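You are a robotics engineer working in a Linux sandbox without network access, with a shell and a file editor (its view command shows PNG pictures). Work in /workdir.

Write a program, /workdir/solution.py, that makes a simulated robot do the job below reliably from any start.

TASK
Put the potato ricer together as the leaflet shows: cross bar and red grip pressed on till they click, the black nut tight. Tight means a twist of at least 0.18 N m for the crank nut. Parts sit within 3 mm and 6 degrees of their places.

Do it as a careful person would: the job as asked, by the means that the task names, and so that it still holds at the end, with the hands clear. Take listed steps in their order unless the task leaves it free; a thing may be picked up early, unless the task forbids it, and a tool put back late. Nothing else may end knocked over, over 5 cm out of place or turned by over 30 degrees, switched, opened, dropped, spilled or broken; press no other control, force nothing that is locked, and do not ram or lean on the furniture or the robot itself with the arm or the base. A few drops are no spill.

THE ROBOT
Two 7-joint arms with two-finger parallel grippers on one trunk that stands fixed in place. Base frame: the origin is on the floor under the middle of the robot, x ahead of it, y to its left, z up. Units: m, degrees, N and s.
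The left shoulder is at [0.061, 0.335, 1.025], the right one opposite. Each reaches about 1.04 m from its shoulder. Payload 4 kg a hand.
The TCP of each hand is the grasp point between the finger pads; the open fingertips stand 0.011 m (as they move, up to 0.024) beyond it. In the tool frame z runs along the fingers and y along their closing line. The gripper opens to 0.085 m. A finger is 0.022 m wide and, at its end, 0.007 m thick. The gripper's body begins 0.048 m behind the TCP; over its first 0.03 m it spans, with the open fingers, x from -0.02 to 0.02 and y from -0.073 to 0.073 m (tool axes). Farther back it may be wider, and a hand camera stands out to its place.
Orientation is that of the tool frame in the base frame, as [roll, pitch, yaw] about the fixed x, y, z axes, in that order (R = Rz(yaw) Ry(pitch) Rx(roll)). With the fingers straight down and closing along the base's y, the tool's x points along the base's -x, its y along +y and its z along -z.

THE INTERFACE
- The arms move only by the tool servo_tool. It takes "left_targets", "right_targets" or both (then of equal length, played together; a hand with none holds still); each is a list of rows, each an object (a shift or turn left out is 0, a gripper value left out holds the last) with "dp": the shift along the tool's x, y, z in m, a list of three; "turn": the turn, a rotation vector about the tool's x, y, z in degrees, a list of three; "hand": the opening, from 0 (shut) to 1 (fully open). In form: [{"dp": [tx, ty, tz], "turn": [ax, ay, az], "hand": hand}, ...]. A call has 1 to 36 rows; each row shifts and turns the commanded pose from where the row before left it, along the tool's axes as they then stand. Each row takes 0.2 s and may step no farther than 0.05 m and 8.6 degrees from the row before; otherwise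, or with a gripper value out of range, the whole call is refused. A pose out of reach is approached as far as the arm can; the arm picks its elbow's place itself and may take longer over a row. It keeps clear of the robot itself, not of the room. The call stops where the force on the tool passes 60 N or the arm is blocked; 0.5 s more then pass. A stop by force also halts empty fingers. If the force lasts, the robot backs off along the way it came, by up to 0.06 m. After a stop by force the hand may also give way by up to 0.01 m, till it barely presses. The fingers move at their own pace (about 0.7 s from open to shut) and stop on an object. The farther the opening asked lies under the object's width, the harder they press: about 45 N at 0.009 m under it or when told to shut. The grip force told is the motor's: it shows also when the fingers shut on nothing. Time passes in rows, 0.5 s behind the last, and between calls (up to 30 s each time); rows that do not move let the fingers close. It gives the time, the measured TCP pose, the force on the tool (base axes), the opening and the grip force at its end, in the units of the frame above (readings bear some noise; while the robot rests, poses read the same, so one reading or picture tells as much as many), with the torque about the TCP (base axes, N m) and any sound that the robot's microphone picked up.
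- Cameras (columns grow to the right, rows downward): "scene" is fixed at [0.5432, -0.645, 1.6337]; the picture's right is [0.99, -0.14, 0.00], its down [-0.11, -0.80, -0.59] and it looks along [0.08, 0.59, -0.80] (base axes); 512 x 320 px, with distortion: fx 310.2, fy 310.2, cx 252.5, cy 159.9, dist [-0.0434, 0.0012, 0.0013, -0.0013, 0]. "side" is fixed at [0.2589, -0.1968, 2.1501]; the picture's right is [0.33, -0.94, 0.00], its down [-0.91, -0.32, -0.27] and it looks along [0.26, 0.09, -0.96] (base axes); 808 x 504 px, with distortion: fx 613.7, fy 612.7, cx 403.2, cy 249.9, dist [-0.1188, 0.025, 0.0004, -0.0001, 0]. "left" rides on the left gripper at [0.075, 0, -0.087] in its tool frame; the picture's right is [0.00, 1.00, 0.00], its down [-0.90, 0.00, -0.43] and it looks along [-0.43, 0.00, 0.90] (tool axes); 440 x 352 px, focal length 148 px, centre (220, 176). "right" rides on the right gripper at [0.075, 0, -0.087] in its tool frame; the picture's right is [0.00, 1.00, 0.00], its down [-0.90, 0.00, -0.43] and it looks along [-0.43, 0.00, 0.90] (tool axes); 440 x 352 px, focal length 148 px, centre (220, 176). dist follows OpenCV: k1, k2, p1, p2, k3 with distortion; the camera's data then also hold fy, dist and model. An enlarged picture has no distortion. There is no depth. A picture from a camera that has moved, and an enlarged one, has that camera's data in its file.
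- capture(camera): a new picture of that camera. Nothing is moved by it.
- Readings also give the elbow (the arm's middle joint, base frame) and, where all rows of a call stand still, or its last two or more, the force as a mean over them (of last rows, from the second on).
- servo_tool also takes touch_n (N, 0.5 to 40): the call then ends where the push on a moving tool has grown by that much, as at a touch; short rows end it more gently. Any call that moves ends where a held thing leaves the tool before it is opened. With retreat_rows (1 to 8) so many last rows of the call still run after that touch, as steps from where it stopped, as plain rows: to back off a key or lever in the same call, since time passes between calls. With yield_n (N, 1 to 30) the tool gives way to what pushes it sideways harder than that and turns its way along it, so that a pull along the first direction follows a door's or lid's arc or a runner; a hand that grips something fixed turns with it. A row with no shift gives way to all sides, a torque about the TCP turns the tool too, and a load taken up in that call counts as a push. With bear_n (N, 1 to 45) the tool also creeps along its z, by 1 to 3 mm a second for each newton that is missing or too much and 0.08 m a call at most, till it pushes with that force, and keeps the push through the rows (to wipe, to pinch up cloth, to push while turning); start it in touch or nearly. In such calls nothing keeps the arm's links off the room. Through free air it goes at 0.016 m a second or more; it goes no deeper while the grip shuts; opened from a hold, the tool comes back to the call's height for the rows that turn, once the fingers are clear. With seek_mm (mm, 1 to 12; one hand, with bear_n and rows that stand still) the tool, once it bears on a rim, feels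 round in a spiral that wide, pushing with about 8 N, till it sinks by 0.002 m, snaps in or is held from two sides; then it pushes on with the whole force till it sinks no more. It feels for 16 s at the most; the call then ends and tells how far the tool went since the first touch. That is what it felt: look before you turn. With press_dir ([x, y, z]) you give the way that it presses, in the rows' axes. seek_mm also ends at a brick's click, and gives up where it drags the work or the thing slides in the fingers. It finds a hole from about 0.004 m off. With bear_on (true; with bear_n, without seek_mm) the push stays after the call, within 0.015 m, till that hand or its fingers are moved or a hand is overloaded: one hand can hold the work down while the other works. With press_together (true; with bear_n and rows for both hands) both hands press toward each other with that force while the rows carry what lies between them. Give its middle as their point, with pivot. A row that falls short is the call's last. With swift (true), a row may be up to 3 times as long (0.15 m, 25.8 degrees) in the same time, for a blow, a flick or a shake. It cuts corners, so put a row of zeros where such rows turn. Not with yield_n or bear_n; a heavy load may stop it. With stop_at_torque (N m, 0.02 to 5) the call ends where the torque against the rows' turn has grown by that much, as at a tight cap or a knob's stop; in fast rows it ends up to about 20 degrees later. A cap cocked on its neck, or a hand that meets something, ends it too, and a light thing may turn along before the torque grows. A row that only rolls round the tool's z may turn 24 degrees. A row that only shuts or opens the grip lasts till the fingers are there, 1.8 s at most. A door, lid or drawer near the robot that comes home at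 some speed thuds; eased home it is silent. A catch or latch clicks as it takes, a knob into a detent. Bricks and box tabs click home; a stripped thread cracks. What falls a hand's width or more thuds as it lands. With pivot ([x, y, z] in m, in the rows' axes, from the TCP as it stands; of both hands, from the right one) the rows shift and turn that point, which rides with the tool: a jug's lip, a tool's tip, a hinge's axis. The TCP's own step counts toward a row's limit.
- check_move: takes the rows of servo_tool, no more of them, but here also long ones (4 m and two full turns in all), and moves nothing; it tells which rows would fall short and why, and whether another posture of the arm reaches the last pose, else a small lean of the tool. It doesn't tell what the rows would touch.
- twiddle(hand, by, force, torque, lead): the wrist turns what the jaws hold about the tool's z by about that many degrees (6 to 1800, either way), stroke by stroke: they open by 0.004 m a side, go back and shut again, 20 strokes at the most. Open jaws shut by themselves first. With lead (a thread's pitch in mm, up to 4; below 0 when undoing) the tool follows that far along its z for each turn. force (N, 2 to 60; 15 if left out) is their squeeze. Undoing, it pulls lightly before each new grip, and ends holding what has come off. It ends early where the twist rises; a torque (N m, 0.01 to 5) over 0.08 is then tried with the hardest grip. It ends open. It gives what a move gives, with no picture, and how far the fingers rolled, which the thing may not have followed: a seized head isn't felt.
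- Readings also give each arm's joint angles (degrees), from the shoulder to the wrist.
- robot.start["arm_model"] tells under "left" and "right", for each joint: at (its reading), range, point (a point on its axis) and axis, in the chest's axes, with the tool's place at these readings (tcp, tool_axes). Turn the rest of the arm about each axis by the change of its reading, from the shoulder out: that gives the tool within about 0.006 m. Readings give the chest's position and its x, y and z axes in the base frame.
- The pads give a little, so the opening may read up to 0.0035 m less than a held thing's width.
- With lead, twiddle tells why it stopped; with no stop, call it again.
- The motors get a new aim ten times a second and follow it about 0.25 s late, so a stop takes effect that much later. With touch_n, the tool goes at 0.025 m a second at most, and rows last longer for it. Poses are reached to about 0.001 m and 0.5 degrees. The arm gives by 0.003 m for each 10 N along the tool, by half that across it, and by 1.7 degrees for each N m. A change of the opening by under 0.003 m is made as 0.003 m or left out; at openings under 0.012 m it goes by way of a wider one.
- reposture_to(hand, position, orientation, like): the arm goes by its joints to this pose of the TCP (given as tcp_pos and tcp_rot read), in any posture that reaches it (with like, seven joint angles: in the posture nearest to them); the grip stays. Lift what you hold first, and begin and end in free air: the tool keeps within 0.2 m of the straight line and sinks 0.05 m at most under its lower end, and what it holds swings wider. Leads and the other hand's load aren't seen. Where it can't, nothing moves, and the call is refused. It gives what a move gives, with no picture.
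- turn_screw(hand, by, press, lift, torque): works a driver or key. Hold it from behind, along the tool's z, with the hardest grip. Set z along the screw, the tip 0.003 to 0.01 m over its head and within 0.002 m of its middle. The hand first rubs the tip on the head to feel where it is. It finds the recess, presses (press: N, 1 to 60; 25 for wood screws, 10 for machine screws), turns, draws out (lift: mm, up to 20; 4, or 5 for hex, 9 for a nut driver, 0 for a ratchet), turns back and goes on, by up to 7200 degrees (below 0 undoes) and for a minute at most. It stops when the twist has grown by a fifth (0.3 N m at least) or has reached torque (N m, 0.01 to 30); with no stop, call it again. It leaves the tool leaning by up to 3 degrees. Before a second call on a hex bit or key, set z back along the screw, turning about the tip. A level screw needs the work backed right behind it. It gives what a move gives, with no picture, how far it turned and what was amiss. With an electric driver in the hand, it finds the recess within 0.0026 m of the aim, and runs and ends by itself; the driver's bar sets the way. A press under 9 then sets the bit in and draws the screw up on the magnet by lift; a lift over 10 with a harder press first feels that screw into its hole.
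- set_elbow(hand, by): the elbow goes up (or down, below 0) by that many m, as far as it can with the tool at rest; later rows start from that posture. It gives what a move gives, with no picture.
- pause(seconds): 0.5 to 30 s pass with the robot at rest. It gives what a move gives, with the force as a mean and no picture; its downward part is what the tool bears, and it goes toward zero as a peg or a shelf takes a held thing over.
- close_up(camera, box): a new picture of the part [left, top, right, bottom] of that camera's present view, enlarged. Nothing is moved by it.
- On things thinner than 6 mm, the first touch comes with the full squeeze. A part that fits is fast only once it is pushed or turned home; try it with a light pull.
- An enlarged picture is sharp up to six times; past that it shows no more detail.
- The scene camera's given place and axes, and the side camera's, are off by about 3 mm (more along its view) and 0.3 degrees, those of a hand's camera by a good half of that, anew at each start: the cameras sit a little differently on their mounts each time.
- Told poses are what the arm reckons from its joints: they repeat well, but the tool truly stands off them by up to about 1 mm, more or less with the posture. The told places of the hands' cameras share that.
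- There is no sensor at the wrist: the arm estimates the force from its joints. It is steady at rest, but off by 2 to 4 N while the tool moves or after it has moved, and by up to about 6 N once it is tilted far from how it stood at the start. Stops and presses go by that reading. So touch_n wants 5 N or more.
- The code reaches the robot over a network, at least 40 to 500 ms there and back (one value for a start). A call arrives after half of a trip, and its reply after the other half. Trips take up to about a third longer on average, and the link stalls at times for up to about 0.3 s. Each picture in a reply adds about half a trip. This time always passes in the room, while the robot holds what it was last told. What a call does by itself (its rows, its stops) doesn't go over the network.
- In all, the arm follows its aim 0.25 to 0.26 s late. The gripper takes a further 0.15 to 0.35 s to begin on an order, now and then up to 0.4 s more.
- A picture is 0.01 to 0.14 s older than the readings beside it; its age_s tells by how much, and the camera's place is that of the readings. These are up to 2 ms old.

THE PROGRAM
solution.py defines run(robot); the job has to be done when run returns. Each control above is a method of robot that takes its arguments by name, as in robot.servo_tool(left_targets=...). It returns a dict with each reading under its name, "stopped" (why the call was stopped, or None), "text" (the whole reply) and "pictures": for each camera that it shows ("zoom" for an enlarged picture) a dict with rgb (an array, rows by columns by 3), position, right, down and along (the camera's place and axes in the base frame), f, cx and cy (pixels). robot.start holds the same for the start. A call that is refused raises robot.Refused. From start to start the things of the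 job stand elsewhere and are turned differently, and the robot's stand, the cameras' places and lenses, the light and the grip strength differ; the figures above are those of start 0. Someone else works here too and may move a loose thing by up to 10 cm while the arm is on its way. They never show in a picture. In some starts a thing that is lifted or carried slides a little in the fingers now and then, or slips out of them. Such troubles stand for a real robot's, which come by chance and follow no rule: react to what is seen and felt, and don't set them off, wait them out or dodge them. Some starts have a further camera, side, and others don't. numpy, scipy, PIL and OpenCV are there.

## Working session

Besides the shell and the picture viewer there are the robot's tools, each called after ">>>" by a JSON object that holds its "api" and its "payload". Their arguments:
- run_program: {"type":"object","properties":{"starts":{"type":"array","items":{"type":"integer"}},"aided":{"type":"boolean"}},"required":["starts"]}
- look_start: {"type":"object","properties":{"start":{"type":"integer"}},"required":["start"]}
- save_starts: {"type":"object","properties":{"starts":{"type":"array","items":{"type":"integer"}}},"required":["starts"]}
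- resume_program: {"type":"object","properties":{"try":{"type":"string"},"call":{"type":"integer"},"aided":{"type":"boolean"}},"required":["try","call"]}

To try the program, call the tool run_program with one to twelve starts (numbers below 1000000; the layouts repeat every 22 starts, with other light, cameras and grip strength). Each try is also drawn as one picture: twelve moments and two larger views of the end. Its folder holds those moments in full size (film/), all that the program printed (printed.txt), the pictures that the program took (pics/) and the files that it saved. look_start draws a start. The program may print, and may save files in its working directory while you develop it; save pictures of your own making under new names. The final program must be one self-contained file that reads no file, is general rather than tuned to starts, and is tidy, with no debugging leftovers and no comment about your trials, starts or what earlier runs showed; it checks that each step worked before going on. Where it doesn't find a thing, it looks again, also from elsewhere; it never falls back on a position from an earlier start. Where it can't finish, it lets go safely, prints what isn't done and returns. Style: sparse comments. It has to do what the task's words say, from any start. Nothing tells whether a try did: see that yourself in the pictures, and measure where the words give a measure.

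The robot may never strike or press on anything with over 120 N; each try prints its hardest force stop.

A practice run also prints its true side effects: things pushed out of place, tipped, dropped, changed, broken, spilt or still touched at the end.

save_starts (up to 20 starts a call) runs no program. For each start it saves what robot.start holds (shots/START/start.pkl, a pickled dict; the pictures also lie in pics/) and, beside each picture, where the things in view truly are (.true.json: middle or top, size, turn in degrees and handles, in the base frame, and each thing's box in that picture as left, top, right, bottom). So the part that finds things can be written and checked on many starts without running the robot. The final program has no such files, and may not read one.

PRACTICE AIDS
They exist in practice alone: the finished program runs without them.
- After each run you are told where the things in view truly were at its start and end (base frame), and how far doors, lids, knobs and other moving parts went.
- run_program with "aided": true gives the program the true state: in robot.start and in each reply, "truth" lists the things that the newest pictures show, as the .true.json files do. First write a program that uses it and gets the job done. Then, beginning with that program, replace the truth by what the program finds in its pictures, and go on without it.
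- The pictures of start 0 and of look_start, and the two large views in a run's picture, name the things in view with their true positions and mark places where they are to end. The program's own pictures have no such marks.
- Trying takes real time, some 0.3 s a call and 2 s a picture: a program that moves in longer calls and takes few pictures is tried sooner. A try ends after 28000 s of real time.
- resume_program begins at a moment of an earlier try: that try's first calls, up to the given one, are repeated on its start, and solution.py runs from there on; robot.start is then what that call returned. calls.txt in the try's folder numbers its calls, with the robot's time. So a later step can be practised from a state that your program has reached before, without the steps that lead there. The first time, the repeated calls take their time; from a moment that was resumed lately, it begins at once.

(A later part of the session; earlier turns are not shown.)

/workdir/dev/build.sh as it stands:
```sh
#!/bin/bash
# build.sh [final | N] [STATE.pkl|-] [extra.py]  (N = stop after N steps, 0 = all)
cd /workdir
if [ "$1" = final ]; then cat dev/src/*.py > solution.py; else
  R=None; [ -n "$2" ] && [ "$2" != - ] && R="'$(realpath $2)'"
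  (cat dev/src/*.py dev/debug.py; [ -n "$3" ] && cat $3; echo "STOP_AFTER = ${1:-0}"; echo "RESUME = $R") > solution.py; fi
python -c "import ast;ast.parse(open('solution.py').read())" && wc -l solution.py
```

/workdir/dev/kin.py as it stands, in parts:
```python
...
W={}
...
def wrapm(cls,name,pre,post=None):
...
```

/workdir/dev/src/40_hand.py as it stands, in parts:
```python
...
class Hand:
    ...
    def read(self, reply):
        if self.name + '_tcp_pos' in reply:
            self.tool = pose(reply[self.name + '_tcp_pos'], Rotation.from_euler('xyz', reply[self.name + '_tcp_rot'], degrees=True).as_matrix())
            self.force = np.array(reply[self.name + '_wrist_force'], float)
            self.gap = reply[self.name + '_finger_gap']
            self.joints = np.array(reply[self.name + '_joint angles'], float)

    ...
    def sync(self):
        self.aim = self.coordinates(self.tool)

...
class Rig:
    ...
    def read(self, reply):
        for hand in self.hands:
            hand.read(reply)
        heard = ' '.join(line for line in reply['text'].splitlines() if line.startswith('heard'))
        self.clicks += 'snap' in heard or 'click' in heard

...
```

```bash
cd /workdir; sed -n '/STEP 4/,$p' runs/057_start210/log.txt | cut -c1-260 | head -50; sed -n 160,200p runs/057_start210/calls.txt | cut -c1-160; ls runs/057_start210 | head -60; cat dev/x7.py dev/x8.py
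```

```text
[226|162] STEP 4 crank
[229|167] truth {'arm': ([0.726, 0.275, 0.754], 11.0, 0), 'nut': ([0.62, -0.382, 0.749], 132.0, 0), 'grip': ([0.776, 0.396, 0.753], 153.0, 85)}
[229|167] survey 4 {'bowl': ([0.652, -0.002], -89, 0), 'crank': ([0.691, 0.269], 11, 0), 'grip': ([0.793, 0.39], -20, 83), 'nut': ([0.622, -0.379], 0, 0)}
[229|168]   ident left crank [(0.45), (0.45), (0.29), (0.29)] 0.45 seen 1.00 err [-0.5  0.   0. ] yaw -0.5 tilt 0.0/0 z [0.74, 0.768]
[229|168] plan crank left cost 0.2 FINAL [0.691 0.269 0.768] [10. 10.  0.] -> [ 0.653 -0.003  0.859] [-29.  10.   0.] slide [0. 0.]
[235|171]   ident left crank [(0.45), (0.45), (0.32), (0.31)] 0.45 seen 1.00 err [-0.4 -0.6  0. ] yaw -0.2 tilt 0.0/0 z [0.74, 0.768]
[235|172]   inspect crank 0.42 seen 0.62 err [-0.1 -0.5  0. ] yaw 0.2 tilt 0.0/0 z [0.74, 0.768]
[246|180]   held crank 0.06 gain 0.00 gap 0.0175 d [-0.  0.  0.] rot 0.0 | nominal err [79.9 14.7  0. ] yaw 2.2 tilt 0.0/0 z [0.74, 0.768]
[253|183]   bowl moved 0.9 score 0.60 err [-2.1  0.4] yaw -0.7 tilt 0.0/0 z [0.74, 0.844]
[253|184]   sight paddle 0.29 seen 0.87 d [ 0.5 -0.5] err [-0.4  0.2  0.5] yaw 0.8 tilt 0.0/0 z [0.773, 0.882]
[253|185]   held crank 0.08 gain 0.00 gap 0.0175 d [-0.  0.  0.] rot 0.0 | nominal err [ 70.6 -39.4   0.4] yaw 2.4 tilt 0.1/0 z [0.893, 0.921]
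[259|189]    aligned [-0.56 -1.04  0.  ] 0.41deg
[260|190]    * stopped in row 4 (left hand): the held thing left the tool; the commanded pose is now the measured one
[262|191] !! Trying again: the crank arm slipped out of the left hand. [29. 50. -2. 55.  3. 65. -7.] [ -9.   4.  -6. 100.  -1.  54.   3.]
[266|196] truth {'arm': ([0.562, 0.058, 0.75], 1.0, 90), 'nut': ([0.62, -0.382, 0.749], 132.0, 0), 'grip': ([0.776, 0.396, 0.753], 153.0, 85)}
[266|196] survey 4 {'bowl': ([0.652, -0.002], -89, 0), 'crank': ([0.526, 0.045], 0, 90), 'grip': ([0.792, 0.391], -17, 83), 'nut': ([0.62, -0.382], 0, 0)}
[266|198]   ident left crank [(0.47), (0.47), (0.36), (0.3)] 0.47 seen 1.00 err [-0.1 -0.  -0.4] yaw -1.6 tilt 90.0/90 z [0.738, 0.762]
[266|198] plan crank left cost 25.1 stage [0.594 0.075 0.771] [-83.  35.  15.] -> [0.546 0.106 0.751] [-37.  35.  15.] slide [-0.02  0.04]
[287|202]   ident left crank [(0.49), (0.49), (0.36), (0.26)] 0.49 seen 1.00 err [ 0.7  0.5 -0.4] yaw -0.6 tilt 90.0/90 z [0.738, 0.762]
[287|203]   inspect crank 0.46 seen 0.67 err [ 0.9  0.5 -0.4] yaw -0.6 tilt 90.0/90 z [0.738, 0.762]
[298|209] !! Trying again: the fingers missed the crank arm. [-16.  50. -38. 110.  -5.   1.  77.] [ -9.   4.  -6. 100.  -1.  54.   3.]
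[303|215] truth {'arm': ([0.567, 0.055, 0.75], -2.0, 90), 'nut': ([0.62, -0.382, 0.749], 132.0, 0), 'grip': ([0.776, 0.396, 0.753], 153.0, 85)}
[303|215] survey 4 {'bowl': ([0.652, -0.002], -89, 0), 'crank': ([0.531, 0.043], -2, 90), 'grip': ([0.792, 0.389], -21, 83), 'nut': ([0.62, -0.38], -1, 0)}
[303|216]   ident left crank [(0.46), (0.46), (0.31), (0.3)] 0.46 seen 1.00 err [-0.3 -0.1 -0.4] yaw -1.3 tilt 90.0/90 z [0.738, 0.762]
[303|216] !! Trying again: no hand can get at the crank arm. [  7.   4.  11. 101.  -3.  54.   5.] [ -9.   4.  -6. 100.  -1.  54.   3.]
[303|220] truth {'arm': ([0.567, 0.055, 0.75], -2.0, 90), 'nut': ([0.62, -0.382, 0.749], 132.0, 0), 'grip': ([0.776, 0.396, 0.753], 153.0, 85)}
[303|220] survey 4 {'bowl': ([0.652, -0.002], -89, 0), 'crank': ([0.531, 0.042], -3, 90), 'grip': ([0.792, 0.39], -17, 83), 'nut': ([0.62, -0.38], -1, 0)}
[303|221]   ident left crank [(0.46), (0.46), (0.31), (0.3)] 0.46 seen 1.00 err [-0.4 -0.2 -0.4] yaw -1.3 tilt 90.0/90 z [0.738, 0.762]
[303|221] !! Trying again: no hand can get at the crank arm. [  7.   4.  11. 101.  -3.  54.   5.] [ -9.   4.  -6. 100.  -1.  54.   3.]
[303|225] truth {'arm': ([0.567, 0.055, 0.75], -2.0, 90), 'nut': ([0.62, -0.382, 0.749], 132.0, 0), 'grip': ([0.776, 0.396, 0.753], 153.0, 85)}
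[303|225] survey 4 {'bowl': ([0.652, -0.002], -89, 0), 'crank': ([0.604, 0.039], 180, 0), 'grip': ([0.793, 0.389], -20, 83), 'nut': ([0.621, -0.382], 0, 0)}
[303|226]   ident left crank [(0.46), (0.3), (0.3), (0.29)] 0.46 seen 1.00 err [-0.5 -0.2 -0.4] yaw -1.2 tilt 90.0/90 z [0.738, 0.762]
[303|226] !! Trying again: no hand can get at the crank arm. [  7.   4.  11. 101.  -3.  54.   5.] [ -9.   4.  -6. 100.  -1.  54.   3.]
[303|230] truth {'arm': ([0.567, 0.055, 0.75], -2.0, 90), 'nut': ([0.62, -0.382, 0.749], 132.0, 0), 'grip': ([0.776, 0.396, 0.753], 153.0, 85)}
[303|230] survey 4 {'bowl': ([0.652, -0.002], -89, 0), 'crank': ([0.604, 0.039], 180, 0), 'grip': ([0.792, 0.39], -17, 83), 'nut': ([0.622, -0.379], 0, 0)}
[303|231]   ident left crank [(0.46), (0.29), (0.29), (0.28)] 0.46 seen 1.00 err [-0.4 -0.1 -0.4] yaw -1.2 tilt 90.0/90 z [0.738, 0.762]
[303|231] !! Trying again: no hand can get at the crank arm. [  7.   4.  11. 101.  -3.  54.   5.] [ -9.   4.  -6. 100.  -1.  54.   3.]
[303|235] truth {'arm': ([0.567, 0.055, 0.75], -2.0, 90), 'nut': ([0.62, -0.382, 0.749], 132.0, 0), 'grip': ([0.776, 0.396, 0.753], 153.0, 85)}
[303|235] survey 4 {'bowl': ([0.652, -0.002], -89, 0), 'crank': ([0.531, 0.042], -3, 90), 'grip': ([0.792, 0.39], -17, 83), 'nut': ([0.621, -0.382], 0, 0)}
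[303|236]   ident left crank [(0.45), (0.45), (0.3), (0.3)] 0.45 seen 1.00 err [-0.4 -0.1 -0.4] yaw -1.2 tilt 90.0/90 z [0.738, 0.762]
[303|236] !! Trying again: no hand can get at the crank arm. [  7.   4.  11. 101.  -3.  54.   5.] [ -9.   4.  -6. 100.  -1.  54.   3.]
[303|240] truth {'arm': ([0.567, 0.055, 0.75], -2.0, 90), 'nut': ([0.62, -0.382, 0.749], 132.0, 0), 'grip': ([0.776, 0.396, 0.753], 153.0, 85)}
[303|240] survey 4 {'bowl': ([0.652, -0.002], -89, 0), 'crank': ([0.531, 0.043], -2, 90), 'grip': ([0.792, 0.39], -17, 83), 'nut': ([0.62, -0.38], -1, 0)}
[303|241]   ident left crank [(0.46), (0.46), (0.31), (0.3)] 0.46 seen 1.00 err [-0.4 -0.3 -0.4] yaw -1.1 tilt 90.0/90 z [0.738, 0.762]
[303|241] !! Trying again: no hand can get at the crank arm. [  7.   4.  11. 101.  -3.  54.   5.] [ -9.   4.  -6. 100.  -1.  54.   3.]
[303|245] truth {'arm': ([0.567, 0.055, 0.75], -2.0, 90), 'nut': ([0.62, -0.382, 0.749], 132.0, 0), 'grip': ([0.776, 0.396, 0.753], 153.0, 85)}
[303|245] survey 4 {'bowl': ([0.652, -0.002], -89, 0), 'crank': ([0.604, 0.039], 180, 0), 'grip': ([0.792, 0.39], -17, 83), 'nut': ([0.62, -0.38], -1, 0)}
[303|246]   ident left crank [(0.46), (0.3), (0.3), (0.3)] 0.46 seen 1.00 err [-0.5 -0.2 -0.4] yaw -1.2 tilt 90.0/90 z [0.738, 0.762]
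[303|246] !! Trying again: no hand can get at the crank arm. [  7.   4.  11. 101.  -3.  54.   5.] [ -9.   4.  -6. 100.  -1.  54.   3.]
[303|250] truth {'arm': ([0.567, 0.055, 0.75], -2.0, 90), 'nut': ([0.62, -0.382, 0.749], 132.0, 0), 'grip': ([0.776, 0.396, 0.753], 153.0, 85)}
160 224.6 s servo_tool
161 225.5 s servo_tool
162 226.3 s servo_tool
163 229.2 s servo_tool
164 229.3 s close_up
165 229.6 s close_up
166 229.8 s close_up
167 230.0 s close_up
168 231.4 s close_up
169 232.1 s check_move
170 235.2 s servo_tool
171 235.4 s close_up
172 236.3 s close_up
173 237.3 s servo_tool
174 240.9 s servo_tool
175 241.8 s servo_tool
176 242.6 s servo_tool
177 243.5 s servo_tool
178 244.4 s servo_tool
179 245.8 s servo_tool
180 246.0 s close_up
181 247.9 s servo_tool
182 252.6 s servo_tool
183 252.8 s close_up
184 253.2 s close_up
185 253.5 s close_up
186 255.4 s servo_tool
187 256.5 s servo_tool
188 257.4 s servo_tool
189 259.0 s servo_tool
190 260.4 s servo_tool
191 262.5 s servo_tool
192 265.9 s servo_tool
193 266.1 s close_up
194 266.3 s close_up
195 266.6 s close_up
196 266.8 s close_up
197 269.0 s close_up
198 271.0 s close_up
199 282.0 s check_move
200 286.7 s servo_tool
calls.txt
dbg_001_ident_disc.jpg
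dbg_001_ident_disc.pkl
dbg_002_insp_disc.jpg
dbg_002_insp_disc.pkl
dbg_003_held_disc.jpg
dbg_003_held_disc.pkl
dbg_004_sight_disc.jpg
dbg_004_sight_disc.pkl
dbg_005_held_disc.jpg
dbg_005_held_disc.pkl
dbg_006_held_disc.jpg
dbg_006_held_disc.pkl
dbg_007_held_disc.jpg
dbg_007_held_disc.pkl
dbg_008_ident_paddle.jpg
dbg_008_ident_paddle.pkl
dbg_009_insp_paddle.jpg
dbg_009_insp_paddle.pkl
dbg_010_held_paddle.jpg
dbg_010_held_paddle.pkl
dbg_011_sight_paddle.jpg
dbg_011_sight_paddle.pkl
dbg_012_held_paddle.jpg
dbg_012_held_paddle.pkl
dbg_013_held_paddle.jpg
dbg_013_held_paddle.pkl
dbg_014_ident_spring.jpg
dbg_014_ident_spring.pkl
dbg_015_insp_spring.jpg
dbg_015_insp_spring.pkl
dbg_016_held_spring.jpg
dbg_016_held_spring.pkl
dbg_017_sight_spring.jpg
dbg_017_sight_spring.pkl
dbg_018_held_spring.jpg
dbg_018_held_spring.pkl
dbg_019_held_spring.jpg
dbg_019_held_spring.pkl
dbg_020_held_spring.jpg
dbg_020_held_spring.pkl
dbg_021_held_spring.jpg
dbg_021_held_spring.pkl
dbg_022_ident_bar.jpg
dbg_022_ident_bar.pkl
dbg_023_insp_bar.jpg
dbg_023_insp_bar.pkl
dbg_024_held_bar.jpg
dbg_024_held_bar.pkl
dbg_025_sight_bar.jpg
dbg_025_sight_bar.pkl
dbg_026_held_bar.jpg
dbg_026_held_bar.pkl
dbg_027_held_bar.jpg
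dbg_027_held_bar.pkl
dbg_028_ident_crank.jpg
dbg_028_ident_crank.pkl
dbg_029_insp_crank.jpg
dbg_029_insp_crank.pkl
dbg_030_held_crank.jpg
def preset(job, names):
    job.begin(); job.survey('bowl'); job.begin = lambda: None
    for n in names:
        job.places[n] = job.seat(n, _tp(n)[1] if _tp(n) else 0); job.fitted.append(n)
def photograph(job, name):
    job.survey('bowl'); c, yaw, tilt, z = _tp(name); _log('PHOTO', name, c, yaw, tilt, z)
    def shots(hand):
        for r in (MODELS[name].radius + 0.025, 0.045):
            v = hand.look(c, r); _shot('x_' + name, Fit([v], MODELS[name], upright(at(c, TABLE)), level(.003)))
    hand = job.hands[int(c[1] < 0)]; shots(hand)
    for tl, h, hd in ((22, 0.10, 0), (10, 0.07, 60 * hand.side)):
        tool = pose(at(c, TABLE + h), tool_axes(hd, tl)); eye = apply(tool, hand.mount)
        job.travel(hand, hand.pulled_in(shifted(tool, at(c - eye, 0) * (1 if tl > 15 else 0.6))), 0.04); shots(hand)
    job.park(hand)
def flip_crank(job):
    g = globals(); over = AFTER_A_FALL['crank'][-1][0]; U = resting('crank', over); keep = (receptions, STANDING, Planner.plan)
    def rec(name, T):
        tools = [T @ inverse(U) @ pinch(p, f, h, t, w) for p, f, h, w, _ in holds('crank', U, False) for t in (30, -30)]
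        return sorted(tools, key=lambda tool: tool[2, 2])[:2]
    def plan(s, T, room):
        moves = []
        for giver, taker in (s.hands, s.hands[::-1]):
            poses = [upright(at(p, PASSING), -90 * giver.side) @ pose(R=tipped(88) @ spin(UP, a)) for p in s.spots(room, T[:3, 3]) for a in (0, 180)]
            moves.append(s.best(T, [(G, taker.strain(np.array(rec('', G))).max()) for G in poses], hands=[giver]))
        return cheapest(*moves), False
    job.survey('crank'); Planner.plan = plan; hs = holds
    g['holds'] = lambda n, T, a: [h for h in hs(n, T, a) if h[3] != PIN_WIDTH]
    move, _ = job.reach_for('crank'); job.take('crank', move)
    g['receptions'], g['STANDING'] = rec, over; P = PARTS['crank']; PARTS['crank'] = P._replace(width=0.016)
    try: job.hand_over(move.hand, move.goal)
    finally: g['receptions'], g['STANDING'], Planner.plan = keep; PARTS['crank'] = P; g['holds'] = hs
def experiment(job):
    def run():
        preset(job, ['disc', 'paddle', 'spring']); job.rig.fallen.add('bar')
        for step in job.steps()[3:5]: job.attempt(*step[1:])
        flip_crank(job); job.make_safe(); _log('FLIPPED'); photograph(job, 'crank')
    job.run = run
def tr(tag, hand):
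    t = _D['truth']; b = _tp('bowl')
    _log(tag, 'f', hand.force.round(1), 'tcp', hand.tool[:3, 3], 'gap', hand.gap, 'bowl', b[0][:2], *[(n, t[n]['centre'], t[n]['yaw'], t[n]['tilt']) for n in ('bar', 'paddle')])
def kbear(hand, force, k):
    d = -UP + k * unit(bearing(hand.shoulder - hand.tool[:3, 3]))
    hand.play([{} for _ in range(4)], bear_n=force, press_dir=(d @ hand.tool[:3, :3]).tolist())
def experiment(job):
    def run():
        job.rig.read(job.rig.robot.pause(seconds=0.5))
        for h in job.hands: h.sync()
        hand = job.hands[1]; tr('start', hand); free = hand.force
        hand.bear(18); tr('b18', hand); hand.ease(free); tr('eased', hand)
        hand.jaws(hand.gap + 0.013); tr('opened', hand)
        hand.move(shifted(hand.aimed(), 0.05 * UP), within=0.005); tr('up', hand)
        job.places['paddle'] = upright((0.672, 0, 0.773), -29); job.places['bar'] = upright((0.675, 0.001, 0.834), 90); job.fitted.append('bar')
        hand.jaws(0.015)
        for hand, hd, tl in ((hand, 30, 10), (hand, 90, 0)):
            tool = pinch(job.places['bar'][:3, 3], 0.858, hd, tl, 0.015, corner=0.009)
            hand.move(shifted(tool, 0.033 * UP)); hand.move(shifted(tool, 0.006 * UP), within=0.0007); free = hand.force
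            for k in (0.4, 0.25, 0.55, 0.0):
                hand.feel(-0.012 * UP); tr('feel', hand)
                for f in (18, 30):
                    kbear(hand, f, k); tr(f'k{k} b{f} free {free}', hand)
                with contextlib.suppress(Trouble): hand.move(shifted(tool, 0.006 * UP), within=0.0007)
                tr('off', hand)
            hand.move(shifted(tool, 0.033 * UP))
    job.run = run
```

```bash
cd /workdir/dev; (time python kin.py -o -l bar,crank 0 4 12) 2>&1 | tail -30; cat kin.py
```

```text
 0 |di r10:1 !! enough values to unpack (expected 3, got 2). !! enough values to unpack (expected 3, got 2). !! enough values to unpack (expected 3, got 2). !! enough values to unpack (expected 3, got 2). !! enough values to unpack (expected 3, got 2). !! enough values to unpack (expected 3, got 2). !! enough values to unpack (e || room 22 disc L0.635 t33 cpu0
 4 |di r10:1 !! enough values to unpack (expected 3, got 2). !! enough values to unpack (expected 3, got 2). !! enough values to unpack (expected 3, got 2). !! enough values to unpack (expected 3, got 2). !! enough values to unpack (expected 3, got 2). !! enough values to unpack (expected 3, got 2). !! enough values to unpack (e || room 22 disc L0.637 t33 cpu0
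12 |di r10:1 !! enough values to unpack (expected 3, got 2). !! enough values to unpack (expected 3, got 2). !! enough values to unpack (expected 3, got 2). !! enough values to unpack (expected 3, got 2). !! enough values to unpack (expected 3, got 2). !! enough values to unpack (expected 3, got 2). !! enough values to unpack (e || room 22 disc L0.639 t34 cpu0

real	0m1.287s
user	0m1.367s
sys	0m0.052s
"""kinematics-only run of the whole job: python kin.py [-v] [-m seed] layouts..."""
import lib; from lib import *
import copy,builtins
args=sys.argv[1:]; V='-v' in args; args=[a for a in args if a!='-v']
seed=None; LIE=[]; OVER='-o' in args; args=[a for a in args if a!='-o']
if '-m' in args: i=args.index('-m'); seed=int(args[i+1]); del args[i:i+2]
if '-l' in args: i=args.index('-l'); LIE=args[i+1].split(','); del args[i:i+2]
W={}
class FR:
    class Refused(Exception): pass
    def __init__(s,st): s.start=st
Hand.restore_posture=lambda s:None
class FFit:
    def __init__(s,views,model,T,*a,**k): s.T,s.score,s.seen=T,.6,1
lib.Fit=FFit
def servo(rig,a):
    job=W['job']
    for h in rig.hands:
        for r in a.get(h.name+'_targets',[]):
            W['t']+=.2*max(1,norm(np.array(r.get('dp',[0,0,0])))/.005 if 'touch_n' in a else 1)
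            T=h.tool@pose(r.get('dp',(0,0,0)),Rotation.from_rotvec(r.get('turn',(0,0,0)),degrees=True).as_matrix())
            assert norm(np.array(r.get('dp',[0,0,0])))<=(.15 if a.get('swift') else .05) and norm(np.array(r.get('turn',[0,0,0])))<=(25.8 if a.get('swift') else 8.6),r
            if 'touch_n' in a:
                stop=W.get('floor')
                if h.held and W['floor'] is not None and (T@h.held[1])[2,3]<W['floor']-1e-4 and T[2,3]<h.tool[2,3]-1e-4:
                    h.tool=shifted(T,(T-h.tool)[:3,3]/(T-h.tool)[2,3]*(W['floor']-(T@h.held[1])[2,3])); return 'touch'
            h.tool=T; L=norm(T[:3,3]-WRIST*T[:3,2]-h.shoulder); W['L']=max(W['L'],L)
            if 'hand' in r: h.gap=r['hand']*.085 or W.get('width',0); W['t']+=1
            if W['free']:
                rm=job.room(h,W['free'][h.name],T); W['room']=min(W['room'],(rm,W['step']))
                if V and rm<.003: builtins.print('tight',W['step'],h.name,bool(h.held),round(rm,4),T[:3,3],tool_angles(T[:3,:3],0).round())
    W['t']+=.8
    if 'bear_n' in a and a['bear_n']>20: rig.clicks+=1
Rig.servo=servo
Hand.can=lambda s,p:all(norm(T[:3,3]-WRIST*T[:3,2]-s.shoulder)<.733 for T in p)
Hand.calibrate=lambda s:True
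class FV:
    def shows(s,p,o=()): return np.ones(len(p),bool)
Hand.picture=lambda s,b:FV()
def interpret(s,views):
    for n,T in W['P'].items():
        if n not in s.places: s.places[n]=T
    s.leaflet,s.table_room=W['leaf'],lambda p:np.minimum(p[:,0]-.46,.62-np.abs(p[:,1])); return list(s.places)
Job.interpret=interpret
Job.inspect=lambda s,h,n,f:s.places[n]
Job.confirm=lambda s,n:True
Job.crank_from=lambda s,v:(s.places['crank'],.6)
Job.held_pose=lambda s,h,G:(G,0)
def wrapm(cls,name,pre,post=None):
    f=getattr(cls,name)
    def g(s,*a,**k):
        pre(s,*a,**k)
        try: r=f(s,*a,**k)
        finally:
            if post: post(s)
        return r
    setattr(cls,name,g)
def _take(s,n,m):
    W['width']=m.grasp.width; W['floor']=None; a=tool_angles(m.grasp.tool[:3,:3],0)
    W['o']+=f" {m.hand.name[0]}{a[1]:.0f}{'R' if abs(a[2])>3 else ''}:{m.cost:.0f}"+('s' if norm(m.slide) else '')
    if V: print(n,m.grasp.tool[:3,3],a.round(),m.goal[:3,3],tool_angles((m.goal@inverse(s.places[n])@m.grasp.tool)[:3,:3],0).round())
wrapm(Job,'take',_take,lambda s:W.update(width=0))
wrapm(Job,'hand_over',lambda s,h,g:W.update(width=.022,floor=None,o=W['o']+f' HO{g[1,3]:.2f}'),lambda s:W.update(width=0))
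wrapm(Job,'insert',lambda s,h,g:W.update(floor=g[2,3]))
wrapm(Job,'set_down',lambda s,h,g:W.update(floor=g[2,3]))
wrapm(Job,'grasp_nut',lambda s,h:W.update(width=.029),lambda s:W.update(width=0))
wrapm(Job,'travel',lambda s,h,*a,**k:W.update(free={h.name:s.obstacles(h)}),lambda s:W.update(free=None))
def _att(s,name,action): W['step']=name or getattr(action,'__name__','press'); W['o']+=f" |{W['step'][:2]}" if name else ''
wrapm(Job,'attempt',_att)
def _stroke(s,hand,stop,tilt,low,high,t,tw):
    if not s.__dict__.get('said'): W['o']+=f" [{hand.name[0]}{tilt} {high-low:.0f}]"; s.said=1
    s.swing(hand,high,tilt,23); s.swing(hand,low,tilt,16); s.wound+=999; return [.4]
Job.stroke=_stroke
lib.print=lambda *a:W.update(o=W['o']+('' if 'together' in a[0] else ' !!'+a[0][-45:]))
def setup(s):
    L=tname(layout(s%22)); P={n:tpose(n,t) for n,t in L.items()}
    P['grip']=upright(at(L['grip']['centre'],0),L['grip']['yaw'])@resting('grip',tipped(83))
    leaf=(Model(plain=[[(x, y, z) for x, z in ((-3, 0), (178, 272), (250, 0)) for y in (-200,200)]]),upright((max(.89,*[apply(T,MODELS[n].corners)[:,0].max()+.03 for n,T in P.items() if abs(T[1,3])<.22]),0,TABLE),0))
    rng=np.random.default_rng([seed or 0,s])
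    for n in PARTS:
        if seed is None and n not in LIE: continue
        O=Obstacles([(MODELS[m],T) for m,T in P.items() if m!=n]+[leaf])
        for _ in range(40):
            c=apply(P[n],MODELS[n].middle); d=unit(rng.uniform(0,360))*rng.uniform(0,.1 if seed else .03)
            T=shifted(turned(P[n],c,UP,rng.uniform(-20,20)),d)
            if n in LIE: T=upright(at(c+d,0),rng.uniform(0,360))@resting(n,(AFTER_A_FALL.get(n) or RESTS[n][1:])[-1 if OVER else rng.integers(2) if n=='crank' else 0][0])
            if O.part_room(n,T)>.015 and apply(T,MODELS[n].corners)[:,0].min()>.47 and norm((c+d-P['bowl'][:3,3])[:2])>.1 and min(norm((c+d)[:2]-[.06,y]) for y in(.335,-.335))<.84: P[n]=T; break
    return P,leaf
if __name__=='__main__':
  for s in [int(a) for a in args] or range(22):
    P,leaf=setup(s); t0=time.time()
    job=Job(FR(pickle.load(open(f'/workdir/shots/{s%22}/start.pkl','rb'))))
    W.update(job=job,P=P,leaf=leaf,o=f'{s:2d}',t=0,L=0,room=(1,''),free=None,floor=None,width=0)
    job.run()
    builtins.print(W['o'][:330],f"|| room {W['room'][0]*1000:.0f} {W['room'][1]} L{W['L']:.3f} t{W['t']:.0f} cpu{time.time()-t0:.0f}",flush=True)
```

```bash
cd /workdir/dev; sed -i 's/Job.held_pose=lambda s,h,G:(G,0)/Job.held_pose=lambda s,h,G:(G,0,True)/' kin.py; (time timeout 550 python kin.py -o -l bar,crank 0 4 12 16) 2>&1 | tail -30
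```

```text
 0 |di r10:1 |pa r10:0 |sp r10:0 |ba r30:4s HO-0.30 l40:11 r10:1 !!ing again: the cross bar is not in its place. !!ying again: the fingers missed the cross bar. !!ying again: the fingers missed the cross bar. !!ying again: the fingers missed the cross bar. !!ying again: the fingers missed the cross bar. !!ying again: the fingers || room 11 bar L0.700 t358 cpu5
 4 |di r10:1 |pa r10:0 |sp r10:0 |ba r20:3 HO-0.24 l20:2 !!ing again: the cross bar is not in its place. !!ying again: the fingers missed the cross bar. !!ying again: the fingers missed the cross bar. !!ying again: the fingers missed the cross bar. !!ying again: the fingers missed the cross bar. !!ying again: the fingers missed  || room 11 bar L0.732 t342 cpu2
12 |di r10:1 |pa r10:0 |sp r20:1 |ba l-20:3 HO-0.22 l20:1 !!ing again: the cross bar is not in its place. !!ying again: the fingers missed the cross bar. !!ying again: the fingers missed the cross bar. !!ying again: the fingers missed the cross bar. !!ying again: the fingers missed the cross bar. !!ying again: the fingers missed || room 11 bar L0.719 t343 cpu3
16 |di r-0:0 |pa r10:0 |sp r-0:0 |ba l20:3s HO0.28 r-0:1 !!ing again: the cross bar is not in its place. !!ying again: the fingers missed the cross bar. !!ying again: the fingers missed the cross bar. !!ying again: the fingers missed the cross bar. !!ying again: the fingers missed the cross bar. !!ying again: the fingers missed  || room 11 bar L0.709 t337 cpu5

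real	0m15.166s
user	0m15.268s
sys	0m0.072s
```

```bash
cd /workdir/dev; python - <<'E'
s=open('kin.py').read()
s=s.replace("    job=W['job']\n    for h in rig.hands:","    job=W['job']\n    if 'touch_n' in a and W.get('press'): return 'touch'\n    for h in rig.hands:")
s=s.replace("wrapm(Job,'set_down'","wrapm(Job,'press_home',lambda s,n:W.update(press=1),lambda s:W.update(press=0))\nwrapm(Job,'set_down'")
open('kin.py','w').write(s)
E
(time timeout 550 python kin.py -o -l bar,crank 0 4 12 16; timeout 300 python kin.py -l bar,crank 0 4 6 12 16 17 20) 2>&1 | tail -30
```

```text
 0 |di r10:1 |pa r10:0 |sp r10:0 |ba r30:4s HO-0.30 l40:11 r10:1 |cr l-20:3 HO0.10 l20:1 |nu r10:0 [r7 180] |gr l40:17 l-20:7 l10:0 |bo || room 11 bar L0.730 t454 cpu8
 4 |di r10:1 |pa r10:0 |sp r10:0 |ba r20:3 HO-0.24 l20:2 |cr l10:2 HO0.10 l20:1 |nu r10:0 [l0 200] |gr r65:26 r-20:7 r-0:0 |bo || room 3 grip L0.732 t437 cpu11
12 |di r10:1 |pa r10:0 |sp r20:1 |ba l-20:3 HO-0.22 l20:1 |cr l30:3 HO0.12 l10:0 |nu r10:0 [l0 210] |gr l10:12 l-20:7 l-0:0 |bo || room 5 crank L0.725 t430 cpu6
16 |di r-0:0 |pa r10:0 |sp r-0:0 |ba l20:3s HO0.28 r-0:1 |cr l-20:3 HO-0.22 r-0:1 |nu l45:9 l10:0 [l7 200] |gr l-20:10 r-0:0 |bo || room 11 bar L0.730 t429 cpu8

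real	0m34.607s
user	0m34.033s
sys	0m0.605s
 0 |di r10:1 |pa r10:0 |sp r10:0 |ba l30:17s l-30:10 r10:1 |cr l-0:13 l-30:8 l20:1 |nu r10:0 [r0 200] |gr l40:17 l-20:7 l10:0 |bo || room 10 bar L0.730 t422 cpu8
 4 |di r10:1 |pa r10:0 |sp r10:0 |ba l40:9 l20:1 |cr l45:8 l10:0 |nu r10:0 [l0 200] |gr r65:26 r-20:7 r-0:0 |bo || room 3 grip L0.731 t378 cpu10
 6 |di r10:0 |pa r10:0 |sp r20:0 |ba l40:10s l10:1 |cr l45:9 l10:0 |nu l10:0 [l0 210] |gr l30:16 r-20:7 l-0:0 |bo || room 6 grip L0.725 t395 cpu8
12 |di r10:1 |pa r10:0 |sp r20:1 |ba l-30:12 l10:1 |cr l10:14 l-30:8 l10:0 |nu r10:0 [l0 210] |gr l10:12 l-20:7 l-0:0 |bo || room 11 bar L0.724 t390 cpu8
16 |di r-0:0 |pa r10:0 |sp r-0:0 |ba l-0:18s l40:9 l20:1 |cr l10:13 l-30:8 l10:0 |nu l45:9 l10:0 [l7 200] |gr l-20:10 r-0:0 |bo || room 11 bar L0.730 t416 cpu9
17 |di r20:1 |pa r20:1 |sp r20:0 |ba l30:17 r-30:10 l20:2 |cr l-30:8 l10:0 |nu l10:0 [l0 200] |gr l-20:7 l20:0 |bo || room 11 bar L0.712 t382 cpu6
20 |di r10:0 |pa r10:0 |sp r10:0 |ba l40:9 l20:1 |cr l45:8 l10:0 |nu r10:0 [r0 210] |gr l10:12 l-20:7 l-0:0 |bo || room 11 bar L0.725 t368 cpu7
```

```bash
cd /workdir; cat > dev/x10.py <<'E'
def experiment(job):
    job.rig.read(job.rig.robot.pause(seconds=0.5))
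    for h in job.hands: h.sync()
    job.rig.fallen.add('crank')
E
dev/build.sh 5 runs/057_start210/state_4_162.pkl dev/x10.py
```

```text
2151 solution.py
```

>>> {"api": "resume_program", "payload": {"try": "057_start210", "call": 192, "aided": true}}

```text
start 210: the program ran to its end; ended at 407 s after 80 calls; force stops 0; side effects: none; picture: runs/058_start210/film.png
truly, at the start (base frame, m): ricer bowl middle [0.648, 0.05, 0.792], turned -90.0 degrees; sieve disc middle [0.626, -0.217, 0.751], turned 86.0 degrees; pressing paddle middle [0.779, -0.28, 0.794], turned 102.0 degrees; coil spring middle [0.846, -0.397, 0.76], turned -133.0 degrees; crank arm middle [0.726, 0.275, 0.754], turned 11.0 degrees; cross bar middle [0.616, 0.33, 0.752], turned 107.0 degrees; crank nut middle [0.62, -0.382, 0.749], turned 132.0 degrees; crank grip middle [0.776, 0.396, 0.753], turned 153.0 degrees
truly, at the end (base frame, m): ricer bowl middle [0.648, 0.049, 0.792], turned -89.0 degrees; sieve disc middle [0.657, -0.001, 0.781], turned 113.0 degrees; pressing paddle middle [0.658, -0.001, 0.827], turned 155.0 degrees; coil spring middle [0.658, -0.001, 0.821], turned -110.0 degrees; crank arm middle [0.626, 0.014, 0.87], turned 156.0 degrees; cross bar middle [0.657, -0.001, 0.845], turned 92.0 degrees; crank nut middle [0.62, -0.382, 0.749], turned 132.0 degrees; crank grip middle [0.776, 0.396, 0.753], turned 153.0 degrees
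[402] The potato ricer is put together.
[407] c-p 1 n-p -23 c-b -115 n [ 0.62  -0.382] 0.74 tilt 5 clicks 1 twist 0 cpu 20
```

```bash
cd /workdir; cut -c1-240 runs/058_start210/log.txt | head -70
```

```text
[267|163] STEP 4 crank
[267|167] truth {'arm': ([0.562, 0.058, 0.75], 1.0, 90), 'nut': ([0.62, -0.382, 0.749], 132.0, 0), 'grip': ([0.776, 0.396, 0.753], 153.0, 85)}
[267|167] survey 4 {'bowl': ([0.652, -0.002], -89, 0), 'crank': ([0.526, 0.044], 0, 90), 'grip': ([0.792, 0.391], -17, 83), 'nut': ([0.62, -0.38], -1, 0)}
[267|169]   ident left crank [(0.47), (0.47), (0.35), (0.3)] 0.47 seen 1.00 err [-0.6 -0.3 -0.4] yaw -1.3 tilt 90.0/90 z [0.738, 0.762]
[267|169] plan crank right cost 17.7 stage [0.526 0.05  0.768] [-0. 10.  0.] -> [ 0.606 -0.294  0.751] [45. 10.  0.] slide [-0.02  0.04]
[280|173]   ident right crank [(0.52), (0.5), (0.4), (0.3)] 0.52 seen 0.99 err [-0.1  0.6 -0.4] yaw -0.5 tilt 90.0/90 z [0.738, 0.762]
[280|174]   inspect crank 0.5 seen 0.59 err [ 0.2  0.6 -0.4] yaw -0.1 tilt 90.0/90 z [0.738, 0.762]
[291|180]   held crank 0.56 gain 0.00 gap 0.012 d [ 0. -0.  0.] rot 0.0 | nominal err [ 0.2 -0.4 -0.4] yaw -0.1 tilt 90.0/90 z [0.738, 0.762]
[296|182]    feel False f [ 0.8  0.1 -1.8] h -106.1
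[303|185]   held crank 0.60 gain 0.03 gap 0.012 d [-2.5 -0.2  5. ] rot -5.1 | nominal err [ 0.8 -0.  -0. ] yaw 0.1 tilt 90.2/90 z [0.757, 0.782]
[306|187]    feel True f [1.5 0.1 0.7] h -108.0
[308|189] plan crank left cost 8.7 stage [ 0.632 -0.219  0.767] [-45.  45.   0.] -> [0.655 0.32  0.74 ] [ 88. -45.   0.] slide [0. 0.]
[318|194]   ident left crank [(0.5), (0.5), (0.35), (0.25)] 0.50 seen 1.00 err [ 1.1  0.7 -0.4] yaw -0.5 tilt 90.0/90 z [0.738, 0.762]
[318|195]   inspect crank 0.48 seen 0.71 err [ 1.1  0.6 -0.4] yaw -0.5 tilt 90.0/90 z [0.738, 0.762]
[329|200]   held crank 0.45 gain 0.07 gap 0.0081 d [-2.   0.   2.2] rot 2.2 | nominal err [-0.6 -2.1 -0.4] yaw 0.5 tilt 90.0/90 z [0.738, 0.762]
[338|203]   held crank 0.44 gain 0.02 gap 0.0081 d [-2.3 -0.1  2.7] rot 0.8 | nominal err [ 1.6 -0.8  0.6] yaw 1.1 tilt 0.1/0 z [0.76, 0.789]
[341|205]    feel True f [ 0.1 -3.5  3.5] h -118.7
[344|207] plan crank left cost 0.1 FINAL [0.654 0.32  0.768] [ 0. 10.  0.] -> [ 0.653 -0.003  0.859] [-29.  10.   0.] slide [0. 0.]
[351|212]   ident left crank [(0.55), (0.46), (0.46), (0.41)] 0.46 seen 1.00 err [-0.6 -0.2  0. ] yaw 0.4 tilt 0.0/0 z [0.74, 0.768]
[351|213]   inspect crank 0.44 seen 0.67 err [-0.8 -0.1  0. ] yaw -0.0 tilt 0.0/0 z [0.74, 0.768]
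[362|220]   held crank 0.41 gain 0.02 gap 0.022 d [-0.9  0.2  0.7] rot -0.2 | nominal err [-0.8  0.1 -0. ] yaw -0.0 tilt 0.0/0 z [0.74, 0.768]
[368|223]   bowl moved 1.1 score 0.58 err [-2.2  0.3] yaw -0.6 tilt 0.0/0 z [0.74, 0.844]
[368|224]   sight paddle 0.31 seen 1.00 d [ 0.6 -0.5] err [-0.3 -0.1  0.5] yaw 0.2 tilt 0.0/0 z [0.773, 0.882]
[368|225]   held crank 0.37 gain 0.02 gap 0.022 d [-1.4  0.2  2.2] rot 1.7 | nominal err [-1.1  0.2 -0.9] yaw 0.1 tilt 0.4/0 z [0.894, 0.923]
[371|227]    aligned [-0.21 -0.23  0.2 ] 0.23deg
[373|228]    feel True f [-1.9 -2.   0.8] h 8.7
[391|229]    * the left tool went since the first touch: [0.0053, 0.004, -0.0001]
[391|229]    bear seek {} f [-10.   -6.2   9.3] h -0.7
[393|233]   held crank 0.37 gain 0.05 gap 0.022 d [-2.4  0.3  4.8] rot 3.8 | nominal err [-1.   1.  -0.7] yaw 0.1 tilt 0.6/1 z [0.86, 0.888]
[395|234]    bear 8 {} f [-9.1 -6.8  7.6] h -0.3
[402|240] !! The potato ricer is put together. [27. 51. -5. 50.  4. 70. -6.] [-27.   6. -26.  99.   2.  54.   1.]
[407|242] !! c-p 1 n-p -23 c-b -115 n [ 0.62  -0.382] 0.74 tilt 5 clicks 1 twist 0 cpu 20 [ -0.   4.   4. 100.  -2.  54.   5.] [-27.   6. -26.  99.   2.  54.   1.]
```

```bash
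cd /workdir; dev/build.sh 5 runs/057_start210/state_4_162.pkl
```

```text
2147 solution.py
```

>>> {"api": "resume_program", "payload": {"try": "057_start210", "call": 162, "aided": true}}

```text
start 210: the program ran to its end; ended at 283 s after 49 calls; force stops 0; side effects: none; picture: runs/059_start210/film.png
truly, at the start (base frame, m): ricer bowl middle [0.648, 0.05, 0.792], turned -90.0 degrees; sieve disc middle [0.626, -0.217, 0.751], turned 86.0 degrees; pressing paddle middle [0.779, -0.28, 0.794], turned 102.0 degrees; coil spring middle [0.846, -0.397, 0.76], turned -133.0 degrees; crank arm middle [0.726, 0.275, 0.754], turned 11.0 degrees; cross bar middle [0.616, 0.33, 0.752], turned 107.0 degrees; crank nut middle [0.62, -0.382, 0.749], turned 132.0 degrees; crank grip middle [0.776, 0.396, 0.753], turned 153.0 degrees
truly, at the end (base frame, m): ricer bowl middle [0.644, 0.047, 0.792], turned -89.0 degrees; sieve disc middle [0.653, -0.003, 0.781], turned 112.0 degrees; pressing paddle middle [0.653, -0.003, 0.827], turned 155.0 degrees; coil spring middle [0.653, -0.004, 0.821], turned -110.0 degrees; crank arm middle [0.684, -0.018, 0.87], turned -25.0 degrees; cross bar middle [0.653, -0.003, 0.845], turned 91.0 degrees; crank nut middle [0.62, -0.382, 0.749], turned 132.0 degrees; crank grip middle [0.776, 0.396, 0.753], turned 153.0 degrees
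[245] Trying again: something slipped out of the left hand.
[280] The potato ricer is put together.
[283] c-p 0 n-p -23 c-b 64 n [ 0.62  -0.382] 0.74 tilt 5 clicks 1 twist 0 cpu 8
```

```bash
cd /workdir; cut -c1-240 runs/059_start210/log.txt | head -70
```

```text
[0|162] STEP 4 crank
[229|167] truth {'arm': ([0.726, 0.275, 0.754], 11.0, 0), 'nut': ([0.62, -0.382, 0.749], 132.0, 0), 'grip': ([0.776, 0.396, 0.753], 153.0, 85)}
[229|167] survey 4 {'bowl': ([0.652, -0.002], -89, 0), 'crank': ([0.69, 0.269], 10, 0), 'grip': ([0.791, 0.391], -17, 83), 'nut': ([0.621, -0.379], 0, 0)}
[229|168]   ident left crank [(0.45), (0.45), (0.31), (0.3)] 0.45 seen 1.00 err [-1.6  0.4  0. ] yaw -0.6 tilt 0.0/0 z [0.74, 0.768]
[229|168] plan crank left cost 0.1 FINAL [0.69  0.269 0.768] [10. 10.  0.] -> [ 0.653 -0.003  0.859] [-29.  10.   0.] slide [0. 0.]
[235|171]   ident left crank [(0.46), (0.46), (0.33), (0.32)] 0.46 seen 1.00 err [-0.3 -0.5  0. ] yaw -0.1 tilt 0.0/0 z [0.74, 0.768]
[235|172]   inspect crank 0.41 seen 0.62 err [ 0.2 -0.4  0. ] yaw -0.2 tilt 0.0/0 z [0.74, 0.768]
[243|177]    * stopped in row 1 (left hand): the held thing left the tool; the commanded pose is now the measured one
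[245|178] !! Trying again: something slipped out of the left hand. [ 11.  54.   7.  76.  -4.  41. -16.] [-10.   4.  -6. 100.  -1.  54.   3.]
[248|183] truth {'arm': ([0.611, 0.253, 0.754], 10.0, 0), 'nut': ([0.62, -0.382, 0.749], 132.0, 0), 'grip': ([0.776, 0.396, 0.753], 153.0, 85)}
[248|183] survey 4 {'bowl': ([0.652, -0.002], -89, 0), 'crank': ([0.576, 0.247], 10, 0), 'grip': ([0.792, 0.39], -20, 83), 'nut': ([0.62, -0.38], -1, 0)}
[248|184]   ident left crank [(0.43), (0.43), (0.3), (0.3)] 0.43 seen 1.00 err [-1.1  0.   0. ] yaw -0.1 tilt 0.0/0 z [0.74, 0.768]
[248|184] plan crank left cost 0.2 FINAL [0.575 0.247 0.768] [10. 10.  0.] -> [ 0.653 -0.003  0.859] [-29.  10.   0.] slide [0. 0.]
[253|187]   ident left crank [(0.44), (0.44), (0.32), (0.32)] 0.44 seen 1.00 err [-0.8 -0.3  0. ] yaw 0.2 tilt 0.0/0 z [0.74, 0.768]
[253|188]   inspect crank 0.42 seen 0.62 err [-0.3 -0.2  0. ] yaw 0.3 tilt 0.0/0 z [0.74, 0.768]
[261|193]   held crank 0.46 gain 0.06 gap 0.022 d [-1.3 -0.   0. ] rot 3.2 | nominal err [-0.3 -0.4  0. ] yaw 0.3 tilt 0.0/0 z [0.74, 0.768]
[266|196]   bowl moved 1.0 score 0.59 err [-2.2  0.4] yaw -0.7 tilt 0.0/0 z [0.74, 0.844]
[266|197]   sight paddle 0.28 seen 0.88 d [ 0.  -0.2] err [-1.1 -0.3  0.5] yaw 0.1 tilt 0.0/0 z [0.773, 0.882]
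[266|198]   held crank 0.37 gain 0.02 gap 0.022 d [-2.1 -0.1  2.6] rot 0.7 | nominal err [-0.2 -0.4  1.1] yaw -0.7 tilt 0.1/0 z [0.893, 0.922]
[271|202]    aligned [ 0.12  0.29 -0.2 ] 0.06deg
[274|203]    feel True f [-1.  -0.6  0.1] h -0.1
[274|204]   held crank 0.43 gain 0.03 gap 0.022 d [-2.1  0.2  2.5] rot 0.4 | nominal err [-0.3  0.4  0. ] yaw 0.0 tilt 0.2/0 z [0.859, 0.887]
[276|205]    bear 8 {} f [-0.7 -0.6  8.6] h -0.1
[280|210] !! The potato ricer is put together. [28. 49. -5. 54.  4. 67. -7.] [ -9.   4.  -6. 100.  -1.  54.   3.]
[283|211] !! c-p 0 n-p -23 c-b 64 n [ 0.62  -0.382] 0.74 tilt 5 clicks 1 twist 0 cpu 8 [  1.   4.   4. 100.  -2.  54.   4.] [ -9.   4.  -6. 100.  -1.  54.   3.]
```

```bash
cd /workdir; dev/build.sh 0; cat dev/an.py
```

```text
2147 solution.py
"""anomalies of a run: python an.py NNN"""
import sys,glob,re
for d in sorted(glob.glob(f'/workdir/runs/{sys.argv[1]}_start*')):
    try: L=open(d+'/log.txt').read().replace('(','').replace(')','').splitlines()
    except OSError: continue
    print('==',d.split('/')[-1]); st=[]
    for l in L:
        b=l.split('] ',1)[1].strip() if '] ' in l else l; t=l.split(']')[0]+']'
        f=lambda p:[float(x) for x in re.findall(p,b)]
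        if b.startswith('stroke'): st.append(b.split('post')[0][12:]); continue
        show=False
        if b.startswith('!!'): show='together' not in b and 'clicks' not in b; b=b.split('[')[0]
        elif b.startswith(('fail','cannot')) or ' NO' in b or 'Error' in l or 'File' in l: show=True
        elif b.startswith('*'): show='heard: snap' not in b and 'went since' not in b
        elif b.startswith('bear') and 'seek' in b: show=True; b='seek h'+b.split(' h ')[-1]
        elif b.startswith('crank'): show=f(r'crank ([\d.]+)')[0]<.3
        elif b.startswith('sight'): show=f(r' ([\d.]+) seen')[0]<.2
        elif b.startswith('nut '): show=f(r'nut \w+ ([\d.]+)')[0]<.28
        elif b.startswith('bowl'): show=f(r'score ([\d.]+)')[0]<.35 or f(r'moved ([\d.]+)')[0]>6
        elif b.startswith('inspect'): show=f(r' ([\d.]+) seen')[0]<.25
        elif b.startswith('plan'): show=f(r'cost ([\d.]+)')[0]>18
        elif b.startswith('held'): show=f(r'gain ([-\d.]+)')[0]>.4
        elif b.startswith('calib'): show=f(r'calib \w+ ([\d.]+)')[0]<.4
        if show: print(t,b[:140])
    print('   nut:',' '.join(st[-2:]))
```

>>> {"api": "run_program", "payload": {"starts": [212,213,214,215], "aided": true}}

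```text
start 212: the program ran to its end; ended at 628 s after 431 calls; force stops 0; side effects: none; picture: runs/060_start212/film.png
truly, at the start (base frame, m): ricer bowl middle [0.672, 0.12, 0.792], turned -88.0 degrees; sieve disc middle [0.565, -0.146, 0.751], turned 108.0 degrees; pressing paddle middle [0.726, -0.25, 0.794], turned -110.0 degrees; coil spring middle [0.595, -0.358, 0.76], turned 138.0 degrees; crank arm middle [0.846, 0.379, 0.754], turned 8.0 degrees; cross bar middle [0.565, 0.396, 0.752], turned 114.0 degrees; crank nut middle [0.616, -0.276, 0.749], turned -35.0 degrees; crank grip middle [0.673, 0.455, 0.753], turned 30.0 degrees
truly, at the end (base frame, m): ricer bowl middle [0.671, 0.12, 0.792], turned -89.0 degrees; sieve disc middle [0.68, 0.071, 0.781], turned 132.0 degrees; pressing paddle middle [0.681, 0.071, 0.827], turned -90.0 degrees; coil spring middle [0.681, 0.071, 0.822], turned 119.0 degrees; crank arm middle [0.681, 0.036, 0.872], turned -90.0 degrees; cross bar middle [0.68, 0.07, 0.845], turned 92.0 degrees; crank nut middle [0.681, 0.07, 0.88], turned 178.0 degrees; crank grip middle [0.681, 0.0, 0.883], turned 12.0 degrees
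[624] The potato ricer is put together.
[628] c-p 0 n-p -92 c-b -1 n [0.681 0.07 ] 0.87 tilt 1 clicks 2 twist 0.33 cpu 40

start 213: the program ran to its end; ended at 610 s after 476 calls; force stops 0; side effects: none; picture: runs/060_start213/film.png
truly, at the start (base frame, m): ricer bowl middle [0.711, -0.01, 0.792], turned 180.0 degrees; sieve disc middle [0.579, -0.216, 0.751], turned -59.0 degrees; pressing paddle middle [0.737, -0.179, 0.794], turned 0.0 degrees; coil spring middle [0.667, -0.356, 0.76], turned 5.0 degrees; crank arm middle [0.714, 0.279, 0.754], turned -29.0 degrees; cross bar middle [0.67, 0.141, 0.752], turned 173.0 degrees; crank nut middle [0.566, -0.33, 0.749], turned 164.0 degrees; crank grip middle [0.66, 0.39, 0.753], turned -137.0 degrees
truly, at the end (base frame, m): ricer bowl middle [0.71, -0.01, 0.792], turned -180.0 degrees; sieve disc middle [0.661, -0.019, 0.781], turned -47.0 degrees; pressing paddle middle [0.66, -0.018, 0.827], turned -178.0 degrees; coil spring middle [0.66, -0.018, 0.822], turned -109.0 degrees; crank arm middle [0.626, -0.02, 0.872], turned -178.0 degrees; cross bar middle [0.66, -0.019, 0.845], turned 179.0 degrees; crank nut middle [0.659, -0.018, 0.88], turned -146.0 degrees; crank grip middle [0.589, -0.021, 0.883], turned -133.0 degrees
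[67] Trying again: the paddle slipped out of the right hand.
[607] The potato ricer is put together.
[610] c-p 0 n-p 32 c-b 2 n [ 0.659 -0.018] 0.87 tilt 1 clicks 2 twist 0.43 cpu 46

start 214: the program ran to its end; ended at 742 s after 531 calls; force stops 0; side effects: none; picture: runs/060_start214/film.png
truly, at the start (base frame, m): ricer bowl middle [0.625, -0.005, 0.792], turned -95.0 degrees; sieve disc middle [0.602, -0.375, 0.751], turned 1.0 degrees; pressing paddle middle [0.772, -0.337, 0.794], turned -46.0 degrees; coil spring middle [0.581, -0.195, 0.76], turned 61.0 degrees; crank arm middle [0.72, 0.395, 0.754], turned 71.0 degrees; cross bar middle [0.624, 0.098, 0.752], turned -80.0 degrees; crank nut middle [0.776, -0.012, 0.749], turned -127.0 degrees; crank grip middle [0.721, 0.216, 0.753], turned 18.0 degrees
truly, at the end (base frame, m): ricer bowl middle [0.624, -0.007, 0.792], turned -96.0 degrees; sieve disc middle [0.628, -0.056, 0.781], turned 31.0 degrees; pressing paddle middle [0.627, -0.057, 0.827], turned -95.0 degrees; coil spring middle [0.627, -0.056, 0.822], turned -14.0 degrees; crank arm middle [0.624, -0.091, 0.872], turned -95.0 degrees; cross bar middle [0.628, -0.057, 0.845], turned -95.0 degrees; crank nut middle [0.627, -0.057, 0.88], turned 34.0 degrees; crank grip middle [0.621, -0.127, 0.883], turned -138.0 degrees
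[196] Trying again: the cross bar slipped out of the right hand.
[244] Trying again: the cross bar slipped out of the right hand.
[739] The potato ricer is put together.
[742] c-p 0 n-p 129 c-b 1 n [ 0.627 -0.057] 0.87 tilt 1 clicks 2 twist 0.52 cpu 67

start 215: the program ran to its end; ended at 783 s after 470 calls; force stops 0; side effects: none; picture: runs/060_start215/film.png
truly, at the start (base frame, m): ricer bowl middle [0.679, 0.122, 0.792], turned -97.0 degrees; sieve disc middle [0.629, -0.142, 0.751], turned -125.0 degrees; pressing paddle middle [0.575, -0.317, 0.794], turned -81.0 degrees; coil spring middle [0.803, -0.308, 0.76], turned 118.0 degrees; crank arm middle [0.522, 0.307, 0.754], turned 88.0 degrees; cross bar middle [0.66, 0.262, 0.752], turned -50.0 degrees; crank nut middle [0.504, -0.069, 0.749], turned 108.0 degrees; crank grip middle [0.644, 0.421, 0.753], turned 132.0 degrees
truly, at the end (base frame, m): ricer bowl middle [0.733, 0.191, 0.792], turned -98.0 degrees; sieve disc middle [0.734, 0.141, 0.781], turned -110.0 degrees; pressing paddle middle [0.734, 0.141, 0.827], turned 82.0 degrees; coil spring middle [0.735, 0.14, 0.822], turned -99.0 degrees; crank arm middle [0.73, 0.106, 0.872], turned -98.0 degrees; cross bar middle [0.734, 0.14, 0.845], turned -98.0 degrees; crank nut middle [0.734, 0.14, 0.88], turned 86.0 degrees; crank grip middle [0.725, 0.07, 0.883], turned 105.0 degrees
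[778] The potato ricer is put together.
[782] c-p 0 n-p 4 c-b 0 n [0.734 0.14 ] 0.87 tilt 1 clicks 2 twist 0.6 cpu 38
```

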